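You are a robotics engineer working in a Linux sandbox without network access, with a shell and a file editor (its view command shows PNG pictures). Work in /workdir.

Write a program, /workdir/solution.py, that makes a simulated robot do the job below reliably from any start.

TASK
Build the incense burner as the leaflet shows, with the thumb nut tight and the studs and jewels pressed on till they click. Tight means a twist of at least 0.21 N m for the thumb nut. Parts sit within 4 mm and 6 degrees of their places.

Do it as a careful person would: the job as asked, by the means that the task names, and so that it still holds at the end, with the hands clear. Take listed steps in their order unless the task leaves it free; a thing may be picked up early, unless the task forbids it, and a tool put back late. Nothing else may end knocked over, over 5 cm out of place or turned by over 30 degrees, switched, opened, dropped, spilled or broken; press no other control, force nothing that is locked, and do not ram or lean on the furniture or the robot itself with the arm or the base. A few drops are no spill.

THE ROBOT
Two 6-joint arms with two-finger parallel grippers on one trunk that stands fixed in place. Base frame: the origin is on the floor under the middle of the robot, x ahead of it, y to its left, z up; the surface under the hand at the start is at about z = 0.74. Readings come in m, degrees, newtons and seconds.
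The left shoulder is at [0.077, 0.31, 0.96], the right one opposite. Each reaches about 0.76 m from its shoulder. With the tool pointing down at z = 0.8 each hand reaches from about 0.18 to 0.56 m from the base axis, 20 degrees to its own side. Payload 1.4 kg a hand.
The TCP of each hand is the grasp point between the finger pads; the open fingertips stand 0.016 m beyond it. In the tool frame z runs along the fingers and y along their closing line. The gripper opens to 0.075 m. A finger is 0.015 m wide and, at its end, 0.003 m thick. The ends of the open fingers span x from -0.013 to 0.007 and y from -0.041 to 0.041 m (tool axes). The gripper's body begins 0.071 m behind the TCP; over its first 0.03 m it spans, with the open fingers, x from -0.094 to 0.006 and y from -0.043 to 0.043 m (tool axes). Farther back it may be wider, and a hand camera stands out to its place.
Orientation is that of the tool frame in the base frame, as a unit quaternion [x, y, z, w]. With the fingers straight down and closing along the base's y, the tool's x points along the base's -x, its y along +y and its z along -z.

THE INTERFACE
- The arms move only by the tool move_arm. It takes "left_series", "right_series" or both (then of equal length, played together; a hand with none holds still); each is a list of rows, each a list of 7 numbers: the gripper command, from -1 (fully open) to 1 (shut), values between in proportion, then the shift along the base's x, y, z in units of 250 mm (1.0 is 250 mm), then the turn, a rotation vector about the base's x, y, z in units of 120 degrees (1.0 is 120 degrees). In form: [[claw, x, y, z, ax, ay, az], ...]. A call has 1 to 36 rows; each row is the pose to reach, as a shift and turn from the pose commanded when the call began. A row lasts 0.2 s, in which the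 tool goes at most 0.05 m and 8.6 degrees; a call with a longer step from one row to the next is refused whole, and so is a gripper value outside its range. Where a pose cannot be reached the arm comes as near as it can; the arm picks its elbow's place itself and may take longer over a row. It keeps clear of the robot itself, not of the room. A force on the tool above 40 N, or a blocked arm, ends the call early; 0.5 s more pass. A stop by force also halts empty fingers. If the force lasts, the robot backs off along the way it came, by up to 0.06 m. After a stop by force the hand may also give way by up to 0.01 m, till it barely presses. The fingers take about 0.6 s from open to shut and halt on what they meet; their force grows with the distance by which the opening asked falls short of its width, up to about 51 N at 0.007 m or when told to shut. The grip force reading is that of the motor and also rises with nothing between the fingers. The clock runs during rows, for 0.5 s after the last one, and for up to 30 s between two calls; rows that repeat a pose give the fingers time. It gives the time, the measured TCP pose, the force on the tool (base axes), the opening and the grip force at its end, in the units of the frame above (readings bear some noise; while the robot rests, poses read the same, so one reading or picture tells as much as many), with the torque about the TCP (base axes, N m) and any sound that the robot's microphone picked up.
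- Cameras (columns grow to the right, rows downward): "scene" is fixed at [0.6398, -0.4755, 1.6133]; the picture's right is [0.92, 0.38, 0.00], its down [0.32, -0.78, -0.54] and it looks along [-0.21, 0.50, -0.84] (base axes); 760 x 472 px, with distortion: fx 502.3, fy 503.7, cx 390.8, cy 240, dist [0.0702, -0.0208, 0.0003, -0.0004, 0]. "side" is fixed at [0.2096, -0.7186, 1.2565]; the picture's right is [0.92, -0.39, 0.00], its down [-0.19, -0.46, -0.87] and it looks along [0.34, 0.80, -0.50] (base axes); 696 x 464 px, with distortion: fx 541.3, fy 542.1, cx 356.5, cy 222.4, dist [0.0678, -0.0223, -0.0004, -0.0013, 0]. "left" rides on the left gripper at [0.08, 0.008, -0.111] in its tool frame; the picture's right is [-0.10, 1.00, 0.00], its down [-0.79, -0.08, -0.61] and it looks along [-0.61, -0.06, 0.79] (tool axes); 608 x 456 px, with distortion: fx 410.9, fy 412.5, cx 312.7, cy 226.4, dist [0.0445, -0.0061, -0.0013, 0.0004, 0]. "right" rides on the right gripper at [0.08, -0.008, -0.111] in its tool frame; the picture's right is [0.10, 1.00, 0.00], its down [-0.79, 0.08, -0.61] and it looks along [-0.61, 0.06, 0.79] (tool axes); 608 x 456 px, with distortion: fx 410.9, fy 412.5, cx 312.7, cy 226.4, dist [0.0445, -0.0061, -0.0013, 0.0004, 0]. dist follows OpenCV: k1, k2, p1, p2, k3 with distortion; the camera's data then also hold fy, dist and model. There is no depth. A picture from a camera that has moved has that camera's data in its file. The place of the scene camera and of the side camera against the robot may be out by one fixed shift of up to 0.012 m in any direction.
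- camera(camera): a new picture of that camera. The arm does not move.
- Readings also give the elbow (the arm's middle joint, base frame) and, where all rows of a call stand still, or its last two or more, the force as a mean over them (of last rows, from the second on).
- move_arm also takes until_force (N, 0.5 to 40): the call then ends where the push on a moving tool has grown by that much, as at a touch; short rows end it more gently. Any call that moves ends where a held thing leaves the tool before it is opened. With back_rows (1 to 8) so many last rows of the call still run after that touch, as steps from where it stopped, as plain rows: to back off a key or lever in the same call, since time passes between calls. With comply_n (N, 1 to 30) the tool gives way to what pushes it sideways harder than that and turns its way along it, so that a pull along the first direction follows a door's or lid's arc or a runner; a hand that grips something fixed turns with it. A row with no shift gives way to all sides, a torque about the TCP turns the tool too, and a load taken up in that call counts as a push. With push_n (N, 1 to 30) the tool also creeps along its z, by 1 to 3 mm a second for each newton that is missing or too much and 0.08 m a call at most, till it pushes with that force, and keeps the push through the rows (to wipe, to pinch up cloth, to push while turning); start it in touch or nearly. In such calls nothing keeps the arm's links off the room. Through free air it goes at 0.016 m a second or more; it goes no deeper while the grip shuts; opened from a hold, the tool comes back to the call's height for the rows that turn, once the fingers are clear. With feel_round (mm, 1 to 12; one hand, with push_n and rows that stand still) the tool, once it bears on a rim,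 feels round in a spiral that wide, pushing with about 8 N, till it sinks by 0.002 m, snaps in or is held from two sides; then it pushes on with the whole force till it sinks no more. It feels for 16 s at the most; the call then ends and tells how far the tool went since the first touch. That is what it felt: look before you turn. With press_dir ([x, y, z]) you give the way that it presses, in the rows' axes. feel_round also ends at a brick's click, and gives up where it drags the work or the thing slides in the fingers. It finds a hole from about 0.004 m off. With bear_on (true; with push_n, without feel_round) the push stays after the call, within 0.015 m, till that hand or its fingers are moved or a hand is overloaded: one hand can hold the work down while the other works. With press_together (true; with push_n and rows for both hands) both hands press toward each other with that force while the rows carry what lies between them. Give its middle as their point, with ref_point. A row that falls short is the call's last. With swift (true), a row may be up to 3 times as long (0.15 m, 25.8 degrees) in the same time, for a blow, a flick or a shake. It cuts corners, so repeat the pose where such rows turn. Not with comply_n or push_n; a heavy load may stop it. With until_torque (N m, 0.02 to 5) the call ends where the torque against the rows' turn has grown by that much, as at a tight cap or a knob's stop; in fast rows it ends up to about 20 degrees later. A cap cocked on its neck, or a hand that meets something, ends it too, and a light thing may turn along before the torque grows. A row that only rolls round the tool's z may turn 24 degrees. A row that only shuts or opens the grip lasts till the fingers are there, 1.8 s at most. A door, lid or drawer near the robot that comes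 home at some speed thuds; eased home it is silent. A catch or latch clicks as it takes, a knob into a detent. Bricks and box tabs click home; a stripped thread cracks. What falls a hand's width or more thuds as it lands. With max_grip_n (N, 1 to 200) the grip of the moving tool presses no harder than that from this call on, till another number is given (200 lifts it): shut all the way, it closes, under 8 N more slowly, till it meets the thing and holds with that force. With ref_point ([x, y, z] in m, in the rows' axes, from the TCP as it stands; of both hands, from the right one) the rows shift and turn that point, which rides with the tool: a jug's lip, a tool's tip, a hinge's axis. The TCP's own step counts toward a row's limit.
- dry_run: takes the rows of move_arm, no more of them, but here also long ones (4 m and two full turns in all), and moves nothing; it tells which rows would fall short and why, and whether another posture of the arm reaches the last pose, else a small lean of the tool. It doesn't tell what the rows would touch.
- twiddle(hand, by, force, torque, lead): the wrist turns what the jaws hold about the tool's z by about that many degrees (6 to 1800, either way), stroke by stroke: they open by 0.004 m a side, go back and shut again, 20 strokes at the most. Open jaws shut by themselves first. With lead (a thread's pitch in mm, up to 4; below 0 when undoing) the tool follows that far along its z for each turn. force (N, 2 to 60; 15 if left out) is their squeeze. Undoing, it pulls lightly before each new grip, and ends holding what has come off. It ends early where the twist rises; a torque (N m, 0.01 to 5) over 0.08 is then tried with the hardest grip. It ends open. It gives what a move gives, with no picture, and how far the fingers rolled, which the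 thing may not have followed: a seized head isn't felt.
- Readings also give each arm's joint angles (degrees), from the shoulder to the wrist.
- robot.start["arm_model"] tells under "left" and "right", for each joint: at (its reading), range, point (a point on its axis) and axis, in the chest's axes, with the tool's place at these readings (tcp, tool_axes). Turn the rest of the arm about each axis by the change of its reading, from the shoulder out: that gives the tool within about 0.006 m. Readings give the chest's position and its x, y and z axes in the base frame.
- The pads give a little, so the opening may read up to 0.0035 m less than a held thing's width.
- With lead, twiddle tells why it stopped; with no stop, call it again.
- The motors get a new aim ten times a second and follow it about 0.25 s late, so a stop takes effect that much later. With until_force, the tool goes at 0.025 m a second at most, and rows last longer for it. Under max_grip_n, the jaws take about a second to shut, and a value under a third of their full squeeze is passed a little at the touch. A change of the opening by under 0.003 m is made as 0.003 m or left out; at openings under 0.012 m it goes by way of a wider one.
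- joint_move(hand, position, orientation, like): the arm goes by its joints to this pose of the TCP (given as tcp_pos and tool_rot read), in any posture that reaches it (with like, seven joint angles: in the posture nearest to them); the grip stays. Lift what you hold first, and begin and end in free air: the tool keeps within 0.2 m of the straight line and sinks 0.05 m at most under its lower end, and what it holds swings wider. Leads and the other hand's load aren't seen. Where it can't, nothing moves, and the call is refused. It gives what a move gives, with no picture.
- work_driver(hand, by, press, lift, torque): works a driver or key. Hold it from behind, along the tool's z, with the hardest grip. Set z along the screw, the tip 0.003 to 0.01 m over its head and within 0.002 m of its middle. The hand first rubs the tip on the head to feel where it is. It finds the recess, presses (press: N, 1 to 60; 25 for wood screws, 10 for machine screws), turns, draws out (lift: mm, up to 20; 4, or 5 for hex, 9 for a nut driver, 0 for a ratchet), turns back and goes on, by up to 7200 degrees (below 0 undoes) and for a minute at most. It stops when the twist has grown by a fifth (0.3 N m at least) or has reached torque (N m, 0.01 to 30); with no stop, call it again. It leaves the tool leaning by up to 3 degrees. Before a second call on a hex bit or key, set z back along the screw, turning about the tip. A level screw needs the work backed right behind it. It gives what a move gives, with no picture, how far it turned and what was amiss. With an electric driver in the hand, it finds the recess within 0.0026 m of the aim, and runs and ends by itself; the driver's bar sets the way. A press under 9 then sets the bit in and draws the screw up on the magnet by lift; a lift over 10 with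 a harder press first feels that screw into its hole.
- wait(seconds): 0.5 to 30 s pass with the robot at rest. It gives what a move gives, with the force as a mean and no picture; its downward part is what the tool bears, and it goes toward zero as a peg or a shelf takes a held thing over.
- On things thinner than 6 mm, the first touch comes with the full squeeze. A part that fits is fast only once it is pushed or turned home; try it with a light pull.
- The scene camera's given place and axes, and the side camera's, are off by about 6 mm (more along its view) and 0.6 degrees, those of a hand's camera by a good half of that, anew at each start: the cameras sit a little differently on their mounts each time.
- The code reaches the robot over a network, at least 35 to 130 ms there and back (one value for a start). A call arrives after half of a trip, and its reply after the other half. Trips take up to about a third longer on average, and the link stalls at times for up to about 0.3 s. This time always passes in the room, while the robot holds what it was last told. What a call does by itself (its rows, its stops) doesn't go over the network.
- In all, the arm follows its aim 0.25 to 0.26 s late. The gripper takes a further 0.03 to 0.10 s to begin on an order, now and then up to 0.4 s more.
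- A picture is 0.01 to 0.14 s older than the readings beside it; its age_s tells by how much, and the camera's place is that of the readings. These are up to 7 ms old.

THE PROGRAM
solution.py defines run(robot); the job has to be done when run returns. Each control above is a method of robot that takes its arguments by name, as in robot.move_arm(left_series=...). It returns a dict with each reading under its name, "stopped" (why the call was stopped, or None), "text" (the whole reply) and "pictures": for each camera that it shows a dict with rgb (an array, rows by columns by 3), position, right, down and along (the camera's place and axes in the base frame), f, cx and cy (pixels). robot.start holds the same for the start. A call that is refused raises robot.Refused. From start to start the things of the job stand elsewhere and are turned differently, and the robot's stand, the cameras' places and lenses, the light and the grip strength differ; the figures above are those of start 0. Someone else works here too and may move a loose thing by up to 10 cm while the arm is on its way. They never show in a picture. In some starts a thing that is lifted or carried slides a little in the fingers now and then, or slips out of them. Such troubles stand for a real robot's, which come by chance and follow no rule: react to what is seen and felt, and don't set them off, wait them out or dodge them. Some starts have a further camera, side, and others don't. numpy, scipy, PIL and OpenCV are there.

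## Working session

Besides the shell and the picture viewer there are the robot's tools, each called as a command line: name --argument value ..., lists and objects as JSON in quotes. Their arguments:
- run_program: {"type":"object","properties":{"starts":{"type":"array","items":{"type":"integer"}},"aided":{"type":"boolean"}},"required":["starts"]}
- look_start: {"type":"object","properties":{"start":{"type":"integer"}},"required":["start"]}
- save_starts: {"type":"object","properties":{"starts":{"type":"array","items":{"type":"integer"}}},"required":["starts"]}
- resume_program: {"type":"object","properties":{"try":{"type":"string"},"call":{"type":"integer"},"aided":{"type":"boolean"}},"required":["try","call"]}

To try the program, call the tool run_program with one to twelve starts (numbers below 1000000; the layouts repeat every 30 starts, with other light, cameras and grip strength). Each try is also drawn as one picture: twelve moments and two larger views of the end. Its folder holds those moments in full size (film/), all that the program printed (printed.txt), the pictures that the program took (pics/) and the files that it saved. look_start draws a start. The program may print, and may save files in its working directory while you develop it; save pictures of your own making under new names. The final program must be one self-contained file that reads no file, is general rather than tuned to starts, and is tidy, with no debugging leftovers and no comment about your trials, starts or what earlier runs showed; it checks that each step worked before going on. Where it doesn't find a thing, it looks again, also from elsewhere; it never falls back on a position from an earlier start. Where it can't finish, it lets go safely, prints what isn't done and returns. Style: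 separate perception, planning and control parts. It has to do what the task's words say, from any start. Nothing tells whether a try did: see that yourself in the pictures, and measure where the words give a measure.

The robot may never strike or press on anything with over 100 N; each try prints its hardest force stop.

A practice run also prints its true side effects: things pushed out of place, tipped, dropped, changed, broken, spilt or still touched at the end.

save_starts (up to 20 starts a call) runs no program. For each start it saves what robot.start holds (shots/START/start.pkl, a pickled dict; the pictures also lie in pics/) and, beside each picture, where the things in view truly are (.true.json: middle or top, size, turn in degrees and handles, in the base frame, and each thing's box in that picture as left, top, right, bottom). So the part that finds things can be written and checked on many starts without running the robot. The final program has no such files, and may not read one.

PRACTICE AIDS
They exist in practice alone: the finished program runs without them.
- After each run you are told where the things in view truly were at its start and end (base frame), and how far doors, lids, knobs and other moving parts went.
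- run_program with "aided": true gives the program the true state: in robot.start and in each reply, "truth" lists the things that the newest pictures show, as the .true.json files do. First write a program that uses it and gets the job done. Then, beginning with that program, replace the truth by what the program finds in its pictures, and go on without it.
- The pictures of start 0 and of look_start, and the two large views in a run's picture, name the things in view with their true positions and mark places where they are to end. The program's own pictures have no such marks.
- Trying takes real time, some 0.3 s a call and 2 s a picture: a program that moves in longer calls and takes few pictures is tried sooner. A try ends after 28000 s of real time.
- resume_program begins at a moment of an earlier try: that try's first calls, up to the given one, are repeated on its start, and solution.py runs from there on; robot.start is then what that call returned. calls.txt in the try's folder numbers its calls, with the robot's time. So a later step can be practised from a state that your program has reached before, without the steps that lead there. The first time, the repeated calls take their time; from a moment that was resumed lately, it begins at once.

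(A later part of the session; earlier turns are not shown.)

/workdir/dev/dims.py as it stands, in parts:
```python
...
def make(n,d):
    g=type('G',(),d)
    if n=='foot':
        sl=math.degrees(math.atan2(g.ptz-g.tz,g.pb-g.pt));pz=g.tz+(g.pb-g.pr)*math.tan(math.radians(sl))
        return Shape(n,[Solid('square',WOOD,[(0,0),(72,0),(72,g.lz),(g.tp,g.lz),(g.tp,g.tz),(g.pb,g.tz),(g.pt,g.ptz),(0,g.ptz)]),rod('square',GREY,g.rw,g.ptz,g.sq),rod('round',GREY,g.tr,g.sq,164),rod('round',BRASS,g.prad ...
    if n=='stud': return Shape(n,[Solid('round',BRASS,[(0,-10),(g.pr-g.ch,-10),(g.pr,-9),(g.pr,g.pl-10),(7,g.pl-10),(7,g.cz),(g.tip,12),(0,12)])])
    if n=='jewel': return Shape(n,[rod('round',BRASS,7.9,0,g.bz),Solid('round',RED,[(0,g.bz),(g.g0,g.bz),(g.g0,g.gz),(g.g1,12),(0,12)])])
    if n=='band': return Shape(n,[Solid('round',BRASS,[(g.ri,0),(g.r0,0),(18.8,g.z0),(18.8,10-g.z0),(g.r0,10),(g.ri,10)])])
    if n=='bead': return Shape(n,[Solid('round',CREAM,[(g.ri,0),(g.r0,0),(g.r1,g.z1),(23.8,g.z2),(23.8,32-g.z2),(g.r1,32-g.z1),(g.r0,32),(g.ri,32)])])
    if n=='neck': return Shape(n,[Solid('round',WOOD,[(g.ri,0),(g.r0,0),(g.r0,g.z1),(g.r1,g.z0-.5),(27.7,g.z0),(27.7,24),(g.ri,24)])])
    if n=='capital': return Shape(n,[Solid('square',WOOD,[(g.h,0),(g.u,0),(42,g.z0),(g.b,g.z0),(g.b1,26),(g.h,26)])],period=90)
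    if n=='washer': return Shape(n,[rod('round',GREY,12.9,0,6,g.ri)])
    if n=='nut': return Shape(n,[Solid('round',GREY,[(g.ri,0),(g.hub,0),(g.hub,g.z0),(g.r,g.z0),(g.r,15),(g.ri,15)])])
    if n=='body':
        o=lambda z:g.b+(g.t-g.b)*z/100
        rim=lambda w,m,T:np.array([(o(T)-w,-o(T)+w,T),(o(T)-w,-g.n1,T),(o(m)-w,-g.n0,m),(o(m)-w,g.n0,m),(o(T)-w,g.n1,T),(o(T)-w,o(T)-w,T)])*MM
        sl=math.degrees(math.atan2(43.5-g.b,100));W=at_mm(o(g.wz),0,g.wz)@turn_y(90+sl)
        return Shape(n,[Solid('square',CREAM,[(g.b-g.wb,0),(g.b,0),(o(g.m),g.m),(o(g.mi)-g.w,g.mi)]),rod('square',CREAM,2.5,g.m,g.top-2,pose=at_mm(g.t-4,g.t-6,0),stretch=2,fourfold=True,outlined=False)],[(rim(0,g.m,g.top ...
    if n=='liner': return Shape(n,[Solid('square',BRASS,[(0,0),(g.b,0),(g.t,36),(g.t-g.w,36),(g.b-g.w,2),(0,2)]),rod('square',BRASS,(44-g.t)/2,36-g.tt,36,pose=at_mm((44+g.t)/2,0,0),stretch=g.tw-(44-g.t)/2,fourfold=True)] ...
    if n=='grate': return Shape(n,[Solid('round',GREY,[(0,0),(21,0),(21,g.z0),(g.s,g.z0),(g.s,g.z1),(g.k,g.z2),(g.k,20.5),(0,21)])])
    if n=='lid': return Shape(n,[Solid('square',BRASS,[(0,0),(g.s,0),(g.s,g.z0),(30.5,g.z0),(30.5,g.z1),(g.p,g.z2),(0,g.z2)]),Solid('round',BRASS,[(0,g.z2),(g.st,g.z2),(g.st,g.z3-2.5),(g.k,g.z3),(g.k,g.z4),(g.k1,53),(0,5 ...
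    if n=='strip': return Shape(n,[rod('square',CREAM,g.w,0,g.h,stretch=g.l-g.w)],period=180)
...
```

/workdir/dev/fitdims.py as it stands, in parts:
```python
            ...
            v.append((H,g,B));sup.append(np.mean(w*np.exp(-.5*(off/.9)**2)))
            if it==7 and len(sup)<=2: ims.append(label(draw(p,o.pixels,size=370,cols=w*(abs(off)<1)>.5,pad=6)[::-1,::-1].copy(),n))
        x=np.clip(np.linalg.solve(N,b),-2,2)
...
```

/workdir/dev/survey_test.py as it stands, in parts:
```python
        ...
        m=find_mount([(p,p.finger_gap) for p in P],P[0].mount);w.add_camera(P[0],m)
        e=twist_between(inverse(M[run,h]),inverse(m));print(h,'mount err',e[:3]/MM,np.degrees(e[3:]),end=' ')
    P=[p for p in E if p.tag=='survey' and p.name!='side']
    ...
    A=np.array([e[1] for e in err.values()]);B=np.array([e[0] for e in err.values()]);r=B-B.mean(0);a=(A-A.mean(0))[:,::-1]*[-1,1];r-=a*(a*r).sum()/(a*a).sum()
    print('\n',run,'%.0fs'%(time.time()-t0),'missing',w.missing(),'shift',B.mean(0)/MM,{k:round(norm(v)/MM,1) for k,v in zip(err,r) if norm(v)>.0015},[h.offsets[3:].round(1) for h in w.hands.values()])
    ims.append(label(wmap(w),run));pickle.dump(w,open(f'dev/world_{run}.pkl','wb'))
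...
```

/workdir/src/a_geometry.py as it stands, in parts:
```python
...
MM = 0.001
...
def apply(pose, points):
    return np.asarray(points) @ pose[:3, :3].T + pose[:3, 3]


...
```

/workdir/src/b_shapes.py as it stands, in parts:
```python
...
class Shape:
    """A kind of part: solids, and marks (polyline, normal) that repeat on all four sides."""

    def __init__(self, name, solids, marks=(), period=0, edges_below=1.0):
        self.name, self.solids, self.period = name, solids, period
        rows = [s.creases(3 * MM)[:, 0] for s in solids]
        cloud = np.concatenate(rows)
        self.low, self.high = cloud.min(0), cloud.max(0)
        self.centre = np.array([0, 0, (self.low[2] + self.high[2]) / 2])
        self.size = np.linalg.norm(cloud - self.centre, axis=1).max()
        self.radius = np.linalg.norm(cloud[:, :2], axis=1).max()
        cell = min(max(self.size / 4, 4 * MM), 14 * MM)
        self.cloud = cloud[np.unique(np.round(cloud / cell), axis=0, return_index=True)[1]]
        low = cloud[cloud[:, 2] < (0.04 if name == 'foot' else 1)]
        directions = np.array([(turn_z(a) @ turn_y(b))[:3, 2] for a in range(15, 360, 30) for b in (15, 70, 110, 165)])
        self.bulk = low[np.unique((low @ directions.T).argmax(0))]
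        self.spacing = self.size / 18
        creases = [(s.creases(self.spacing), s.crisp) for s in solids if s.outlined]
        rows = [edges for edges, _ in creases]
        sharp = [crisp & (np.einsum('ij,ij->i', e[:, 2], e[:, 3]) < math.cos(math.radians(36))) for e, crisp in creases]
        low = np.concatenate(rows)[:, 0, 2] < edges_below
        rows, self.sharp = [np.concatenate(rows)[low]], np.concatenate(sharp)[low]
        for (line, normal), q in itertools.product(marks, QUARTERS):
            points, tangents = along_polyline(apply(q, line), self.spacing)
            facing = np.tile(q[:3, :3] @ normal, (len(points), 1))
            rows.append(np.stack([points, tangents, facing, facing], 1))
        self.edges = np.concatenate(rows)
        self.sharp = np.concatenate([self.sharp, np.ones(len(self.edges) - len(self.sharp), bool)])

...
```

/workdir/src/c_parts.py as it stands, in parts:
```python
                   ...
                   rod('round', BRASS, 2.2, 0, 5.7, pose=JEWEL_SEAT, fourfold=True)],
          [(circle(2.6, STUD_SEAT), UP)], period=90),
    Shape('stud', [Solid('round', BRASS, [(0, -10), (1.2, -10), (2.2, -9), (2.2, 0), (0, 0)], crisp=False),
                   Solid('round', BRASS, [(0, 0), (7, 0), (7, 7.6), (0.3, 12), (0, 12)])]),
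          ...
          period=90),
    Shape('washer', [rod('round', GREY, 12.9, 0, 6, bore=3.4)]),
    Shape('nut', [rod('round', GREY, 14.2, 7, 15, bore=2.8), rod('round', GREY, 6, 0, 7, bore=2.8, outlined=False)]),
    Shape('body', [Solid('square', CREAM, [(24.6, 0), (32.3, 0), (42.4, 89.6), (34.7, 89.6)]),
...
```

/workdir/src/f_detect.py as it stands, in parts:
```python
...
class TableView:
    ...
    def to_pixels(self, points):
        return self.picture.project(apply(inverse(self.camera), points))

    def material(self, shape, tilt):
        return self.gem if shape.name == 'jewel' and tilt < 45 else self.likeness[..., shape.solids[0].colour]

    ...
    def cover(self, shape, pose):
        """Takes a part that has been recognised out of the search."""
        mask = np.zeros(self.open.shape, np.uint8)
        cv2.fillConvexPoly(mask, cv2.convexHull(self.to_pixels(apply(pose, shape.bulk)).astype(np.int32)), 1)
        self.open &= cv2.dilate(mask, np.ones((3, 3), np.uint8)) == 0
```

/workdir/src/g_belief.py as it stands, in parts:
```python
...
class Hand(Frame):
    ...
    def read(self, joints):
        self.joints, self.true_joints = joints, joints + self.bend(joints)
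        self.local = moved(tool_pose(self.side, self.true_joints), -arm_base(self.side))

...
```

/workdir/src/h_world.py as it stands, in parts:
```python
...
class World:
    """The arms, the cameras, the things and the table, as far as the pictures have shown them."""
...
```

View /workdir/dev/v.png

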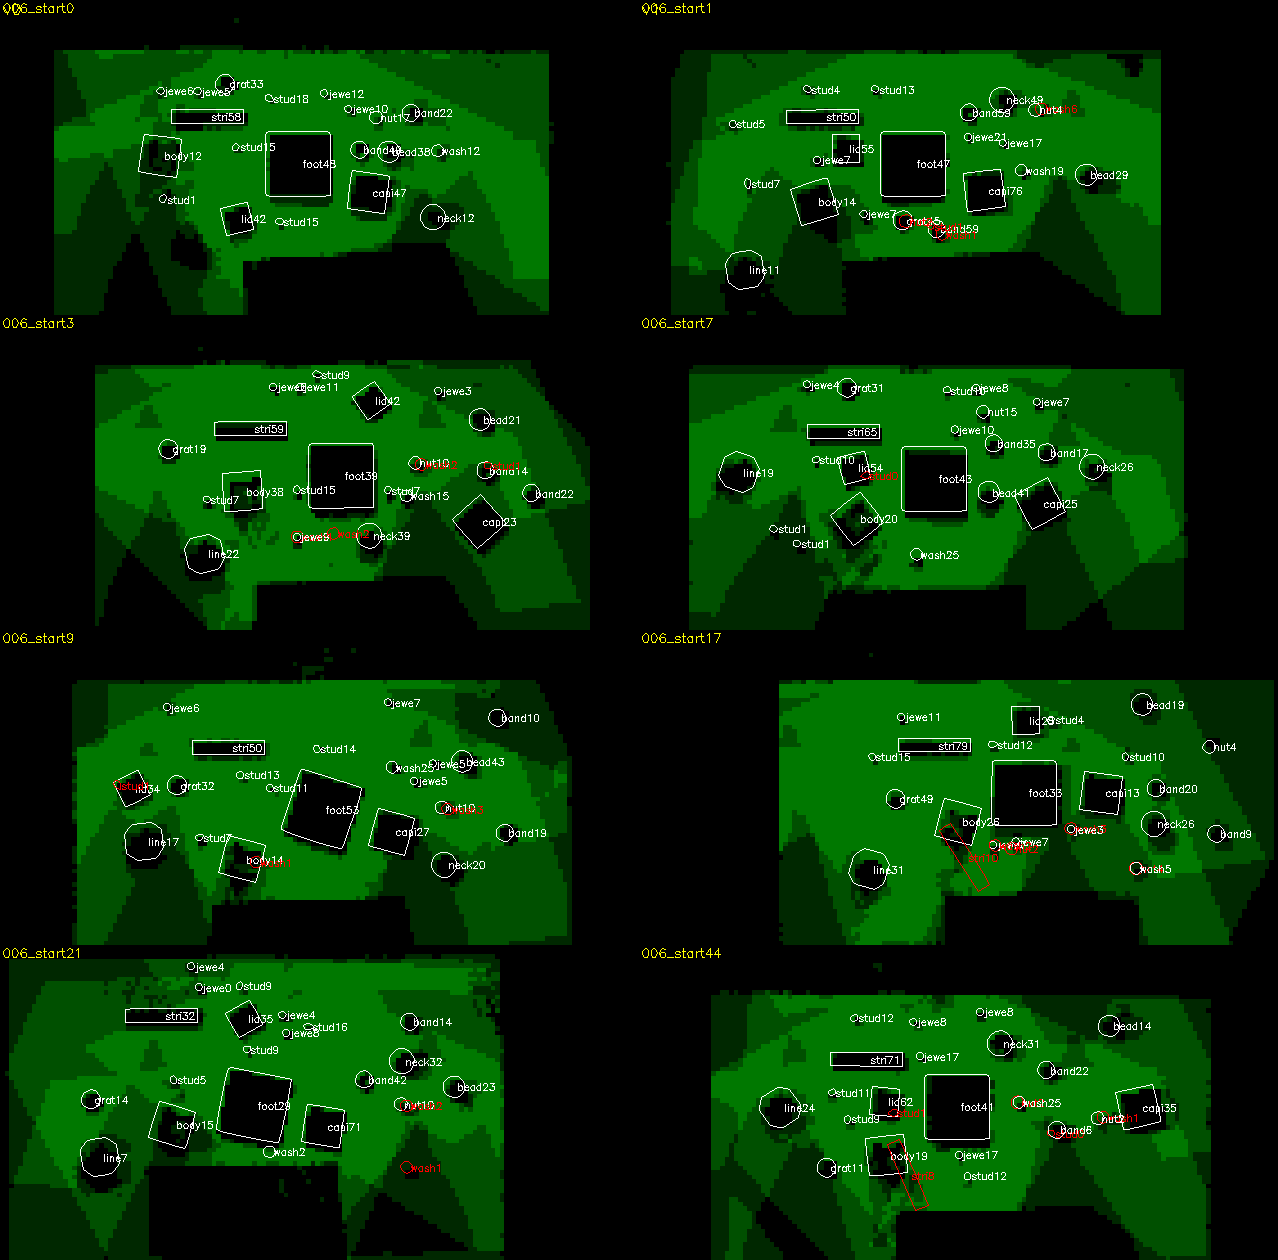

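```bash
cd /workdir && python3 - <<'E'
s=open('src/b_shapes.py').read()
s=s.replace("period=0, edges_below=1.0):","period=0, edges_below=1.0, coloured=(-1.0, 1.0)):")
s=s.replace("low = cloud[cloud[:, 2] < (0.04 if name == 'foot' else 1)]","plain = cloud[(cloud[:, 2] > coloured[0]) & (cloud[:, 2] < coloured[1])]")
s=s.replace("self.bulk = low[np.unique((low @ directions.T).argmax(0))]","self.bulk, *self.hulls = (c[np.unique((c @ directions.T).argmax(0))] for c in [plain] + rows)")
s=s.replace('''    """A kind of part: solids, and marks (polyline, normal) that repeat on all four sides."""''','''    """A kind of part: solids, and marks (polyline, normal) that repeat on all four sides.

    `period` is the turn after which it looks the same (0: round); `coloured` is
    the range of heights in which it shows its main material.
    """''')
open('src/b_shapes.py','w').write(s)
s=open('src/c_parts.py').read()
s=s.replace("UP)], period=90),\n    Shape('stud'","UP)], period=90, coloured=(-1, 40 * MM)),\n    Shape('stud'")
s=s.replace("0, 6, bore=3.4)]),","0, 6, bore=3.4)], coloured=(5 * MM, 1)),").replace("bore=2.8, outlined=False)]),","bore=2.8, outlined=False)],\n          coloured=(14 * MM, 1)),")
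open('src/c_parts.py','w').write(s)
s=open('src/f_detect.py').read()
s=s.replace("        cv2.fillConvexPoly(mask, cv2.convexHull(self.to_pixels(apply(pose, shape.bulk)).astype(np.int32)), 1)","        for hull in shape.hulls:\n            cv2.fillConvexPoly(mask, cv2.convexHull(self.to_pixels(apply(pose, hull)).astype(np.int32)), 1)").replace("np.ones((3, 3), np.uint8)) == 0","np.ones((5, 5), np.uint8)) == 0")
open('src/f_detect.py','w').write(s)
s=open('dev/survey_test.py').read()
s=s.replace("print(h,'mount err',e[:3]/MM,np.degrees(e[3:]),end=' ')","pass").replace(",[h.offsets[3:].round(1) for h in w.hands.values()])",",'weak',[(t.name,round(t.evidence,1)) for t in w.things if t.evidence<5],'false',[(t.name,round(t.evidence,1)) for t in w.candidates if t not in w.things])").replace("'\\n',run","run").replace("round(t.evidence,1)","round(float(t.evidence),1)")
open('dev/survey_test.py','w').write(s)
E
(python3 dev/survey_test.py 0 > /tmp/a.txt 2>&1 & python3 dev/survey_test.py 1 > /tmp/b.txt 2>&1; wait); cat /tmp/a.txt /tmp/b.txt
```

```text
006_start0 22s missing ['liner'] shift [4.24 4.49] {'nut10': 1.5} weak [('jewel', 4.8), ('stud', 0.7)] false [('washer', 2.6)]
006_start3 20s missing [] shift [-3.32 -0.74] {'nut11': 1.7} weak [('jewel', 3.3)] false [('washer', 1.3), ('stud', 0.6)]
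006_start9 17s missing [] shift [5.69 0.16] {'lid10': 1.5, 'nut11': 3.3, 'stud12': 3.8, 'stud14': 1.8} weak [] false []
006_start21 19s missing [] shift [-0.12  3.46] {'grate9': 1.6, 'nut11': 1.6, 'stud12': 1.6} weak [('stud', 4.5), ('jewel', 4.4), ('jewel', 4.2), ('washer', 1.6), ('jewel', 0.4)] false [('washer', 1.8)]
006_start1 20s missing [] shift [ 5.46 -0.38] {'liner8': 1.6, 'nut11': 2.4} weak [('stud', 4.9), ('stud', 4.2)] false [('nut', 1.0), ('stud', 0.9)]
006_start7 20s missing [] shift [ 3.89 -1.86] {'liner8': 1.6} weak [('jewel', 4.2), ('stud', 0.7), ('stud', 0.6)] false [('stud', 0.6)]
006_start17 17s missing [] shift [ 1.26 -1.42] {'nut11': 3.0, 'jewel15': 1.6} weak [('nut', 4.3), ('stud', 3.7), ('jewel', 2.7)] false [('nut', 4.5), ('washer', 2.9), ('stud', 1.2), ('strip', 11.8)]
006_start44 19s missing [] shift [-0.96 -0.61] {'body7': 1.5, 'liner8': 1.7, 'nut11': 5.5, 'stud12': 1.6} weak [('nut', 2.6)] false [('stud', 0.6), ('stud', 0.6), ('strip', 8.2)]
```

```bash
cd /workdir && sed -i 's/^nut=dict.*/nut=dict(ri=3,r=14.2,z0=4,z1=12.5),/; s/\[(g.ri,0),(g.hub,0),(g.hub,g.z0),(g.r,g.z0),(g.r,15),(g.ri,15)\]/[(g.ri,g.z0),(g.r,g.z0),(g.r,g.z1),(g.ri,g.z1)]/' dev/dims.py && sed -i 's/len(sup)<=2/len(sup)<=8/' dev/fitdims.py && python3 dev/fitdims.py nut
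```

```text
nut=dict(ri=2.7,r=14.2,z0=6.3,z1=14.1), # 30 0.68 [0.04 0.03 0.37 0.37]
```

View /workdir/dev/v_nut.png

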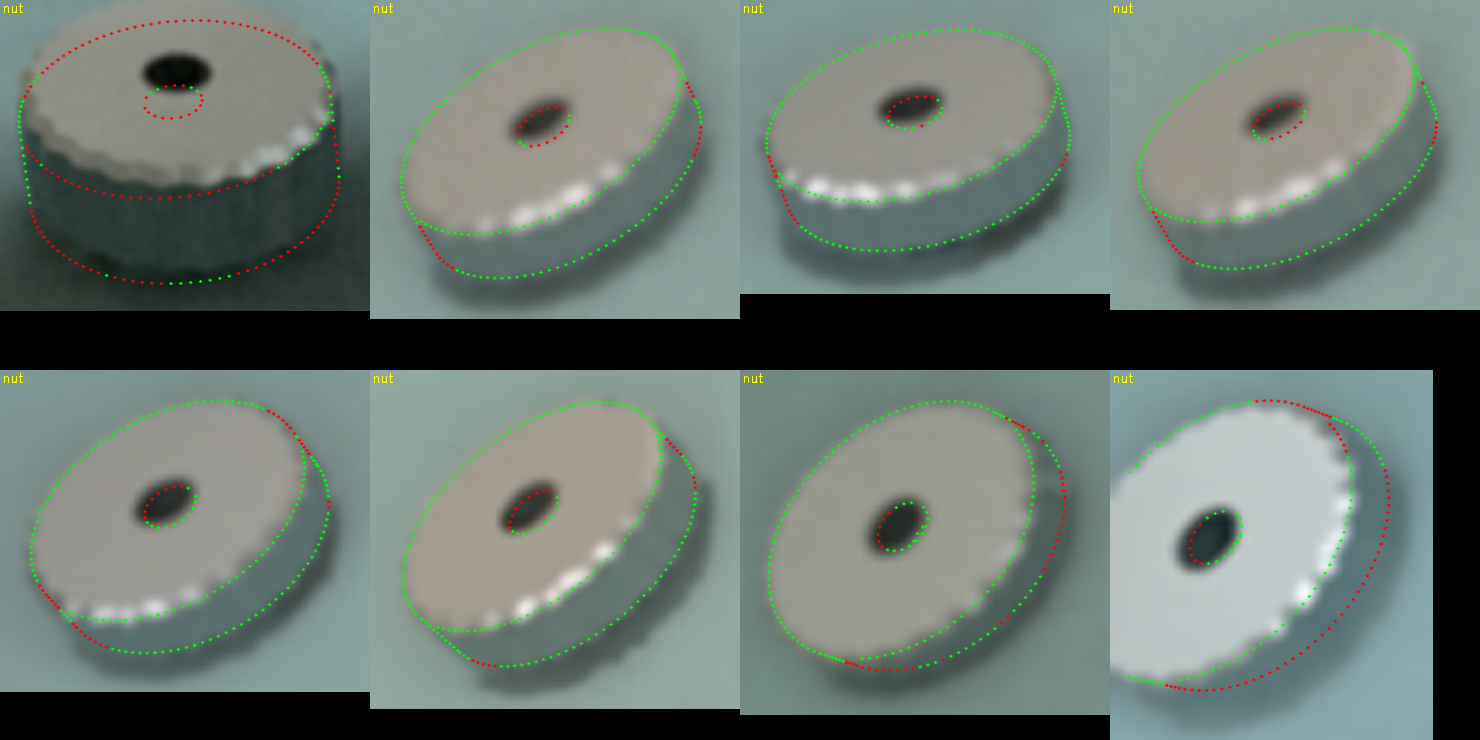

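```bash
cd /workdir && wc -l src/* && cat src/a_geometry.py src/b_shapes.py src/c_parts.py
```

```text
  141 src/a_geometry.py
  193 src/b_shapes.py
   44 src/c_parts.py
  134 src/d_robot.py
  255 src/e_picture.py
  144 src/f_detect.py
  148 src/g_belief.py
  211 src/h_world.py
 1270 total
"""Builds the incense burner of the leaflet with two arms.

Sections: geometry, the kit's shapes, the robot's model, perception, planning,
control, and the steps of the job. Lengths are metres and angles degrees,
except in the shape tables (millimetres) and in twists (radians).
"""
import itertools
import math
import os

os.environ.setdefault('OPENBLAS_NUM_THREADS', '1')

import cv2
import numpy as np

cv2.setNumThreads(1)

# =============================================================================
# Geometry
# =============================================================================

MM = 0.001
TABLE_Z = 0.74
UP = np.array([0.0, 0.0, 1.0])


def norm(v):
    return math.sqrt(float(np.dot(v, v)))


def unit(v):
    v = np.asarray(v, float)
    return v / np.maximum(np.linalg.norm(v, axis=-1, keepdims=True), 1e-12)


def wrap(angle, period=360.0):
    return (angle + period / 2) % period - period / 2


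def heading(v):
    return math.degrees(math.atan2(v[1], v[0]))


def angle_between(a, b):
    return math.degrees(math.acos(max(-1.0, min(1.0, np.dot(a, b) / (norm(a) * norm(b))))))


def shift(x=0.0, y=0.0, z=0.0):
    pose = np.eye(4)
    pose[:3, 3] = x, y, z
    return pose


def _plane_turn(i, j, angle):
    c, s = math.cos(math.radians(angle)), math.sin(math.radians(angle))
    pose = np.eye(4)
    pose[i, i], pose[i, j], pose[j, i], pose[j, j] = c, -s, s, c
    return pose


def turn_x(angle):
    return _plane_turn(1, 2, angle)


def turn_y(angle):
    return _plane_turn(2, 0, angle)


def turn_z(angle):
    return _plane_turn(0, 1, angle)


def inverse(pose):
    out = np.eye(4)
    out[:3, :3] = pose[:3, :3].T
    out[:3, 3] = -pose[:3, 3] @ pose[:3, :3]
    return out


def apply(pose, points):
    return np.asarray(points) @ pose[:3, :3].T + pose[:3, 3]


def moved(pose, offset=(0, 0, 0), rotation=None):
    """The pose shifted, and turned about its own origin by a rotation vector."""
    out = pose.copy()
    out[:3, 3] += offset
    if rotation is not None:
        out[:3, :3] = cv2.Rodrigues(np.array(rotation, float))[0] @ pose[:3, :3]
    return out


def twisted(pose, twist):
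    return moved(pose, twist[:3], twist[3:])


def twist_between(start, end):
    rotation = cv2.Rodrigues(end[:3, :3] @ start[:3, :3].T)[0][:, 0]
    return np.concatenate([end[:3, 3] - start[:3, 3], rotation])


def cross_matrix(v):
    return np.array([[0, -v[2], v[1]], [v[2], 0, -v[0]], [-v[1], v[0], 0]])


def lever(offset):
    """Carries a twist about one point over to a point that lies `offset` from it."""
    out = np.eye(6)
    out[:3, 3:] = -cross_matrix(offset)
    return out


def twist_axes(rotation):
    out = np.zeros((6, 6))
    out[:3, :3] = out[3:, 3:] = rotation
    return out


def pose_from_reading(position, quaternion):
    q = unit(quaternion)
    k = cross_matrix(q[:3])
    pose = shift(*position)
    pose[:3, :3] = np.eye(3) + 2 * q[3] * k + 2 * k @ k
    return pose


def spread(shift_mm, turn_deg):
    """Standard deviations of a twist."""
    return np.concatenate([np.broadcast_to(shift_mm, 3) * MM, np.radians(np.broadcast_to(turn_deg, 3))])


def along_polyline(corners, spacing):
    """Evenly spread points on a polyline, with their tangents."""
    points, tangents = [], []
    for a, b in zip(corners[:-1], corners[1:]):
        count = max(1, round(norm(b - a) / spacing))
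        points.append(a + np.outer((np.arange(count) + 0.5) / count, b - a))
        tangents.append(np.tile(unit(b - a), (count, 1)))
    return np.concatenate(points), np.concatenate(tangents)


# =============================================================================
# The kit's shapes
# =============================================================================

TABLE, BRASS, WOOD, CREAM, RED, GREY = range(6)
QUARTERS = [turn_z(90 * k) for k in range(4)]


class Solid:
    """A round or square solid, given by its anticlockwise (radius, height) profile."""

    CELL = 0.25 * MM
    BORDER = 24

    def __init__(self, form, colour, profile, pose=None, fourfold=False, stretch=0.0, outlined=True, crisp=True):
        self.round = form == 'round'
        self.colour, self.fourfold, self.outlined, self.crisp = colour, fourfold, outlined, crisp
        self.profile = np.array(profile, float) * MM
        self.stretch = stretch * MM
        self.pose = np.eye(4) if pose is None else pose
        self.to_local = None if pose is None else inverse(pose)
        self.copies = [q @ self.pose for q in QUARTERS] if fourfold else [self.pose]
        side = unit(np.roll(self.profile, -1, 0) - self.profile)
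        self.normals = np.stack([side[:, 1], -side[:, 0]], 1)
        self._tabulate_distance()

    def _tabulate_distance(self):
        self.floor = self.profile[:, 1].min() - self.BORDER * self.CELL
        cells = (self.profile - [0, self.floor]) / self.CELL
        width, height = (cells.max(0) + self.BORDER).astype(int)
        inside = np.zeros((height, width), np.uint8)
        cv2.fillPoly(inside, [np.round(cells).astype(np.int32)], 1)
        depth, height_over = (cv2.distanceTransform(m, cv2.DIST_L2, 5) for m in (inside, 1 - inside))
        self.table = (height_over - np.maximum(depth - 1, 0)) * self.CELL

    def distance(self, points):
        """Signed distance of points from the surface, negative inside."""
        if self.fourfold:
            a, b = np.abs(points[..., 0]), np.abs(points[..., 1])
            points = np.stack([np.maximum(a, b), np.minimum(a, b), points[..., 2]], -1)
        if self.to_local is not None:
            points = apply(self.to_local, points)
        x, y = np.abs(points[..., 0]), np.abs(points[..., 1])
        radius = np.sqrt(x * x + y * y) if self.round else np.maximum(x, y - self.stretch)
        u, v = radius / self.CELL + 0.5, (points[..., 2] - self.floor) / self.CELL + 0.5
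        cu = np.minimum(u, self.table.shape[1] - 1)
        cv = np.minimum(np.maximum(v, 0), self.table.shape[0] - 1)
        return self.table[cv.astype(int), cu.astype(int)] + np.sqrt((u - cu) ** 2 + (v - cv) ** 2) * self.CELL

    def _ring(self, radius, height, spacing):
        """Points round the solid at one level, with outward directions."""
        if self.round:
            angle = np.linspace(0, 2 * math.pi, max(10, int(2 * math.pi * radius / spacing)), endpoint=False)
            outward = np.stack([np.cos(angle), np.sin(angle), 0 * angle], 1)
            return outward * radius + height * UP, outward
        points, tangents = along_polyline(self._corners(radius, height)[[0, 1, 2, 3, 0]], spacing)
        return points, np.cross(tangents, UP)

    def _corners(self, radius, height):
        signs = np.array([[1, 1, 1], [-1, 1, 1], [-1, -1, 1], [1, -1, 1]])
        return signs * [radius, radius + self.stretch, height]

    def creases(self, spacing):
        """Rows of (point, tangent, normal of one face, normal of the other face)."""
        rows = []
        for i, (radius, height) in enumerate(self.profile):
            before, after = self.normals[i - 1], self.normals[i]
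            if radius > 0:
                points, outward = self._ring(radius, height, spacing)
                faces = [outward * n[0] + UP * n[1] for n in (before, after)]
                rows.append(np.stack([points, np.cross(UP, outward), *faces], 1))
            following = self.profile[(i + 1) % len(self.profile)]
            if not self.round and radius > 0 and abs(after[0]) > 0.1:
                for k in range(4):
                    ends = [self._corners(*level)[k] for level in ((radius, height), following)]
                    points, tangents = along_polyline(ends, spacing)
                    faces = [np.tile(QUARTERS[j % 4][:3, 0] * after[0] + UP * after[1], (len(points), 1))
                             for j in (k, k + 1)]
                    rows.append(np.stack([points, tangents, *faces], 1))
        rows = np.concatenate(rows)
        return np.concatenate([rows @ c[:3, :3].T + np.outer([1, 0, 0, 0], c[:3, 3]) for c in self.copies])

    def limbs(self, eye, spacing):
        """Lines along which a round solid curves away from the eye: (points, tangents, normals)."""
        found = []
        for copy in self.copies if self.round else ():
            e = (eye - copy[:3, 3]) @ copy[:3, :3]
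            reach, toward = math.hypot(e[0], e[1]) + 1e-9, math.atan2(e[1], e[0])
            for a, b, n in zip(self.profile, np.roll(self.profile, -1, 0), self.normals):
                cosine = (a[0] - n[1] * (e[2] - a[1]) / n[0]) / reach if n[0] > 0.1 else 1
                for sign in (-1, 1) if abs(cosine) < 1 else ():
                    angle = toward + sign * math.acos(cosine)
                    outward = copy[:3, 0] * math.cos(angle) + copy[:3, 1] * math.sin(angle)
                    ends = [copy[:3, 3] + outward * r + copy[:3, 2] * z for r, z in (a, b)]
                    points, tangents = along_polyline(ends, spacing)
                    found.append((points, tangents, np.tile(outward * n[0] + copy[:3, 2] * n[1], (len(points), 1))))
        return found


def rod(form, colour, radius, bottom, top, bore=0.0, **options):
    return Solid(form, colour, [(bore, bottom), (radius, bottom), (radius, top), (bore, top)], **options)


def at_mm(x, y, z):
    return shift(x * MM, y * MM, z * MM)


def circle(radius, pose):
    angle = np.linspace(0, 2 * math.pi, 13)
    return apply(pose, np.stack([np.cos(angle), np.sin(angle), 0 * angle], 1) * radius * MM / math.cos(math.pi / 12))


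class Shape:
    """A kind of part: solids, and marks (polyline, normal) that repeat on all four sides.

    `period` is the turn after which it looks the same (0: round); `coloured` is
    the range of heights in which it shows its main material.
    """

    def __init__(self, name, solids, marks=(), period=0, edges_below=1.0, coloured=(-1.0, 1.0)):
        self.name, self.solids, self.period = name, solids, period
        rows = [s.creases(3 * MM)[:, 0] for s in solids]
        cloud = np.concatenate(rows)
        self.low, self.high = cloud.min(0), cloud.max(0)
        self.centre = np.array([0, 0, (self.low[2] + self.high[2]) / 2])
        self.size = np.linalg.norm(cloud - self.centre, axis=1).max()
        self.radius = np.linalg.norm(cloud[:, :2], axis=1).max()
        cell = min(max(self.size / 4, 4 * MM), 14 * MM)
        self.cloud = cloud[np.unique(np.round(cloud / cell), axis=0, return_index=True)[1]]
        plain = cloud[(cloud[:, 2] > coloured[0]) & (cloud[:, 2] < coloured[1])]
        directions = np.array([(turn_z(a) @ turn_y(b))[:3, 2] for a in range(15, 360, 30) for b in (15, 70, 110, 165)])
        self.bulk, *self.hulls = (c[np.unique((c @ directions.T).argmax(0))] for c in [plain] + rows)
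        self.spacing = self.size / 18
        creases = [(s.creases(self.spacing), s.crisp) for s in solids if s.outlined]
        rows = [edges for edges, _ in creases]
        sharp = [crisp & (np.einsum('ij,ij->i', e[:, 2], e[:, 3]) < math.cos(math.radians(36))) for e, crisp in creases]
        low = np.concatenate(rows)[:, 0, 2] < edges_below
        rows, self.sharp = [np.concatenate(rows)[low]], np.concatenate(sharp)[low]
        for (line, normal), q in itertools.product(marks, QUARTERS):
            points, tangents = along_polyline(apply(q, line), self.spacing)
            facing = np.tile(q[:3, :3] @ normal, (len(points), 1))
            rows.append(np.stack([points, tangents, facing, facing], 1))
        self.edges = np.concatenate(rows)
        self.sharp = np.concatenate([self.sharp, np.ones(len(self.edges) - len(self.sharp), bool)])

    def distance(self, points):
        return np.minimum.reduce([s.distance(points) for s in self.solids])

    def alike(self, pose, other):
        """Of the poses in which the shape looks the same as in `pose`, the one nearest to `other`."""
        between = pose[:3, :3].T @ other[:3, :3]
        spin = heading([between[0, 0] + between[1, 1], between[1, 0] - between[0, 1]])
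        return pose @ turn_z(spin - wrap(spin, self.period) if self.period else spin)

    def first_hit(self, origins, directions, lengths):
        """How far rays go before they enter the shape; infinity for those that do not."""
        toward = self.centre - origins
        middle = np.einsum('ij,ij->i', toward, directions)
        half = np.sqrt(np.maximum(self.size ** 2 - np.einsum('ij,ij->i', toward, toward) + middle ** 2, 0))
        travelled, end = np.maximum(middle - half, 0), np.minimum(middle + half, lengths)
        hit = np.full(len(origins), np.inf)
        live = np.flatnonzero(travelled < end)
        stride = np.arange(6) * min(max(self.size / 60, 0.4 * MM), 1.5 * MM)
        while len(live):
            reach = travelled[live, None] + stride
            gap = self.distance(origins[live, None] + directions[live, None] * reach[..., None])
            inside = gap < -0.1 * MM
            entered = inside.any(1)
            hit[live[entered]] = reach[entered, inside[entered].argmax(1)]
            travelled[live] = reach[:, -1] + np.maximum(gap[:, -1], stride[1])
            live = live[~entered & (travelled[live] < end[live])]
        return hit

    def hides(self, eye, points):
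        sight = eye - points
        length = np.linalg.norm(sight, axis=1)
        return np.isfinite(self.first_hit(points, sight / length[:, None], length))

    def outline(self, eye):
        """The edges seen from `eye`: points, tangents and, on silhouettes, outward normals."""
        points, tangents, first, second = self.edges.transpose(1, 0, 2)
        sight = unit(eye - points)
        a, b = np.einsum('ij,ij->i', sight, first), np.einsum('ij,ij->i', sight, second)
        silhouette = (a > 0) != (b > 0)
        keep = silhouette | (self.sharp & (np.minimum(a, b) > 0.15))
        pieces = [(points[keep], tangents[keep], (unit(first + second) * silhouette[:, None])[keep])]
        for solid in self.solids:
            pieces += solid.limbs(eye, self.spacing) if solid.outlined else []
        points, tangents, outward = (np.concatenate(column) for column in zip(*pieces))
        seen = ~self.hides(eye, points + outward * 0.3 * MM + unit(eye - points) * 0.5 * MM)
        return points[seen], tangents[seen], outward[seen]


STUD_SEAT = at_mm(58, 58, 19.7)
JEWEL_SEAT = at_mm(33.4, 0, 30.7) @ turn_y(37)
WINDOW = at_mm(38, 0, 50) @ turn_y(96.3)


def body_rim(inset):
    corners = [(43.5, inset - 43.5, 99.7), (43.5, -33, 99.7), (42.4, -22, 89.6)]
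    line = np.array(corners + [(x, -y, z) for x, y, z in corners[::-1]]) - [inset, 0, 0]
    return line * MM, UP


SHAPES = {shape.name: shape for shape in [
    Shape('foot', [Solid('square', WOOD, [(0, 0), (72, 0), (72, 7), (70, 7), (70, 19.7), (47.7, 19.7), (16, 44), (0, 44)]),
                   rod('square', GREY, 5.9, 44, 143.5), rod('round', GREY, 2.9, 143.5, 164),
                   rod('round', BRASS, 2.2, 0, 5.7, pose=JEWEL_SEAT, fourfold=True)],
          [(circle(2.6, STUD_SEAT), UP)], period=90, coloured=(-1, 40 * MM)),
    Shape('stud', [Solid('round', BRASS, [(0, -10), (1.2, -10), (2.2, -9), (2.2, 0), (0, 0)], crisp=False),
                   Solid('round', BRASS, [(0, 0), (7, 0), (7, 7.6), (0.3, 12), (0, 12)])]),
    Shape('jewel', [rod('round', BRASS, 7.9, 0, 8),
                    Solid('round', RED, [(0, 8), (6.9, 8), (3.8, 12), (0, 12)], crisp=False)]),
    Shape('band', [Solid('round', BRASS, [(8.9, 0), (14, 0), (18.8, 1.3), (18.8, 8.7), (14, 10), (8.9, 10)])]),
    Shape('bead', [Solid('round', CREAM, [(8.8, 0), (11.3, 0), (17.5, 3.3), (21.7, 8), (23.8, 12.5), (23.8, 19.5),
                                          (21.7, 24), (17.5, 28.7), (11.3, 32), (8.8, 32)])]),
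    Shape('neck', [Solid('round', WOOD, [(8.9, 0), (13, 0), (13, 8), (27.7, 14.7), (27.7, 24), (8.9, 24)])]),
    Shape('capital', [Solid('square', WOOD, [(6.5, 0), (41.7, 0), (42, 10), (23.4, 10), (23.5, 26), (6.5, 26)])],
          period=90),
    Shape('washer', [rod('round', GREY, 12.9, 0, 6, bore=3.4)], coloured=(5 * MM, 1)),
    Shape('nut', [rod('round', GREY, 14.2, 7, 15, bore=2.8), rod('round', GREY, 6, 0, 7, bore=2.8, outlined=False)],
          coloured=(14 * MM, 1)),
    Shape('body', [Solid('square', CREAM, [(24.6, 0), (32.3, 0), (42.4, 89.6), (34.7, 89.6)]),
                   rod('square', CREAM, 3, 89.6, 99, pose=at_mm(39.5, 37, 0), stretch=2, fourfold=True, outlined=False)],
          [body_rim(0), body_rim(7.7), (circle(10.8, WINDOW), WINDOW[:3, 2])], period=90, edges_below=88 * MM),
    Shape('liner', [Solid('square', BRASS, [(0, 0), (25.4, 0), (29.2, 36), (28.2, 36), (24.6, 1.5), (0, 1.5)]),
                    rod('square', BRASS, 7.4, 35, 36, pose=at_mm(36.6, 0, 0), stretch=7.8, fourfold=True)], period=90),
    Shape('grate', [rod('round', GREY, 21, 0, 1.5), rod('round', GREY, 4, 1.5, 9, outlined=False),
                    rod('round', GREY, 6.3, 9, 21)]),
    Shape('lid', [Solid('square', BRASS, [(0, 0), (26, 0), (26, 7.6), (30.5, 7.6), (30.5, 8.2), (7.9, 30), (0, 30)]),
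                  Solid('round', BRASS, [(0, 30), (5.4, 30), (5.4, 34), (8.7, 36.4), (8.7, 46.8), (0.5, 53), (0, 53)])],
          period=90),
    Shape('strip', [rod('square', CREAM, 15, 0, 12, stretch=65)], period=180),
]}
COUNTS = {name: {'stud': 4, 'jewel': 4, 'band': 2}.get(name, 1) for name in SHAPES}
```

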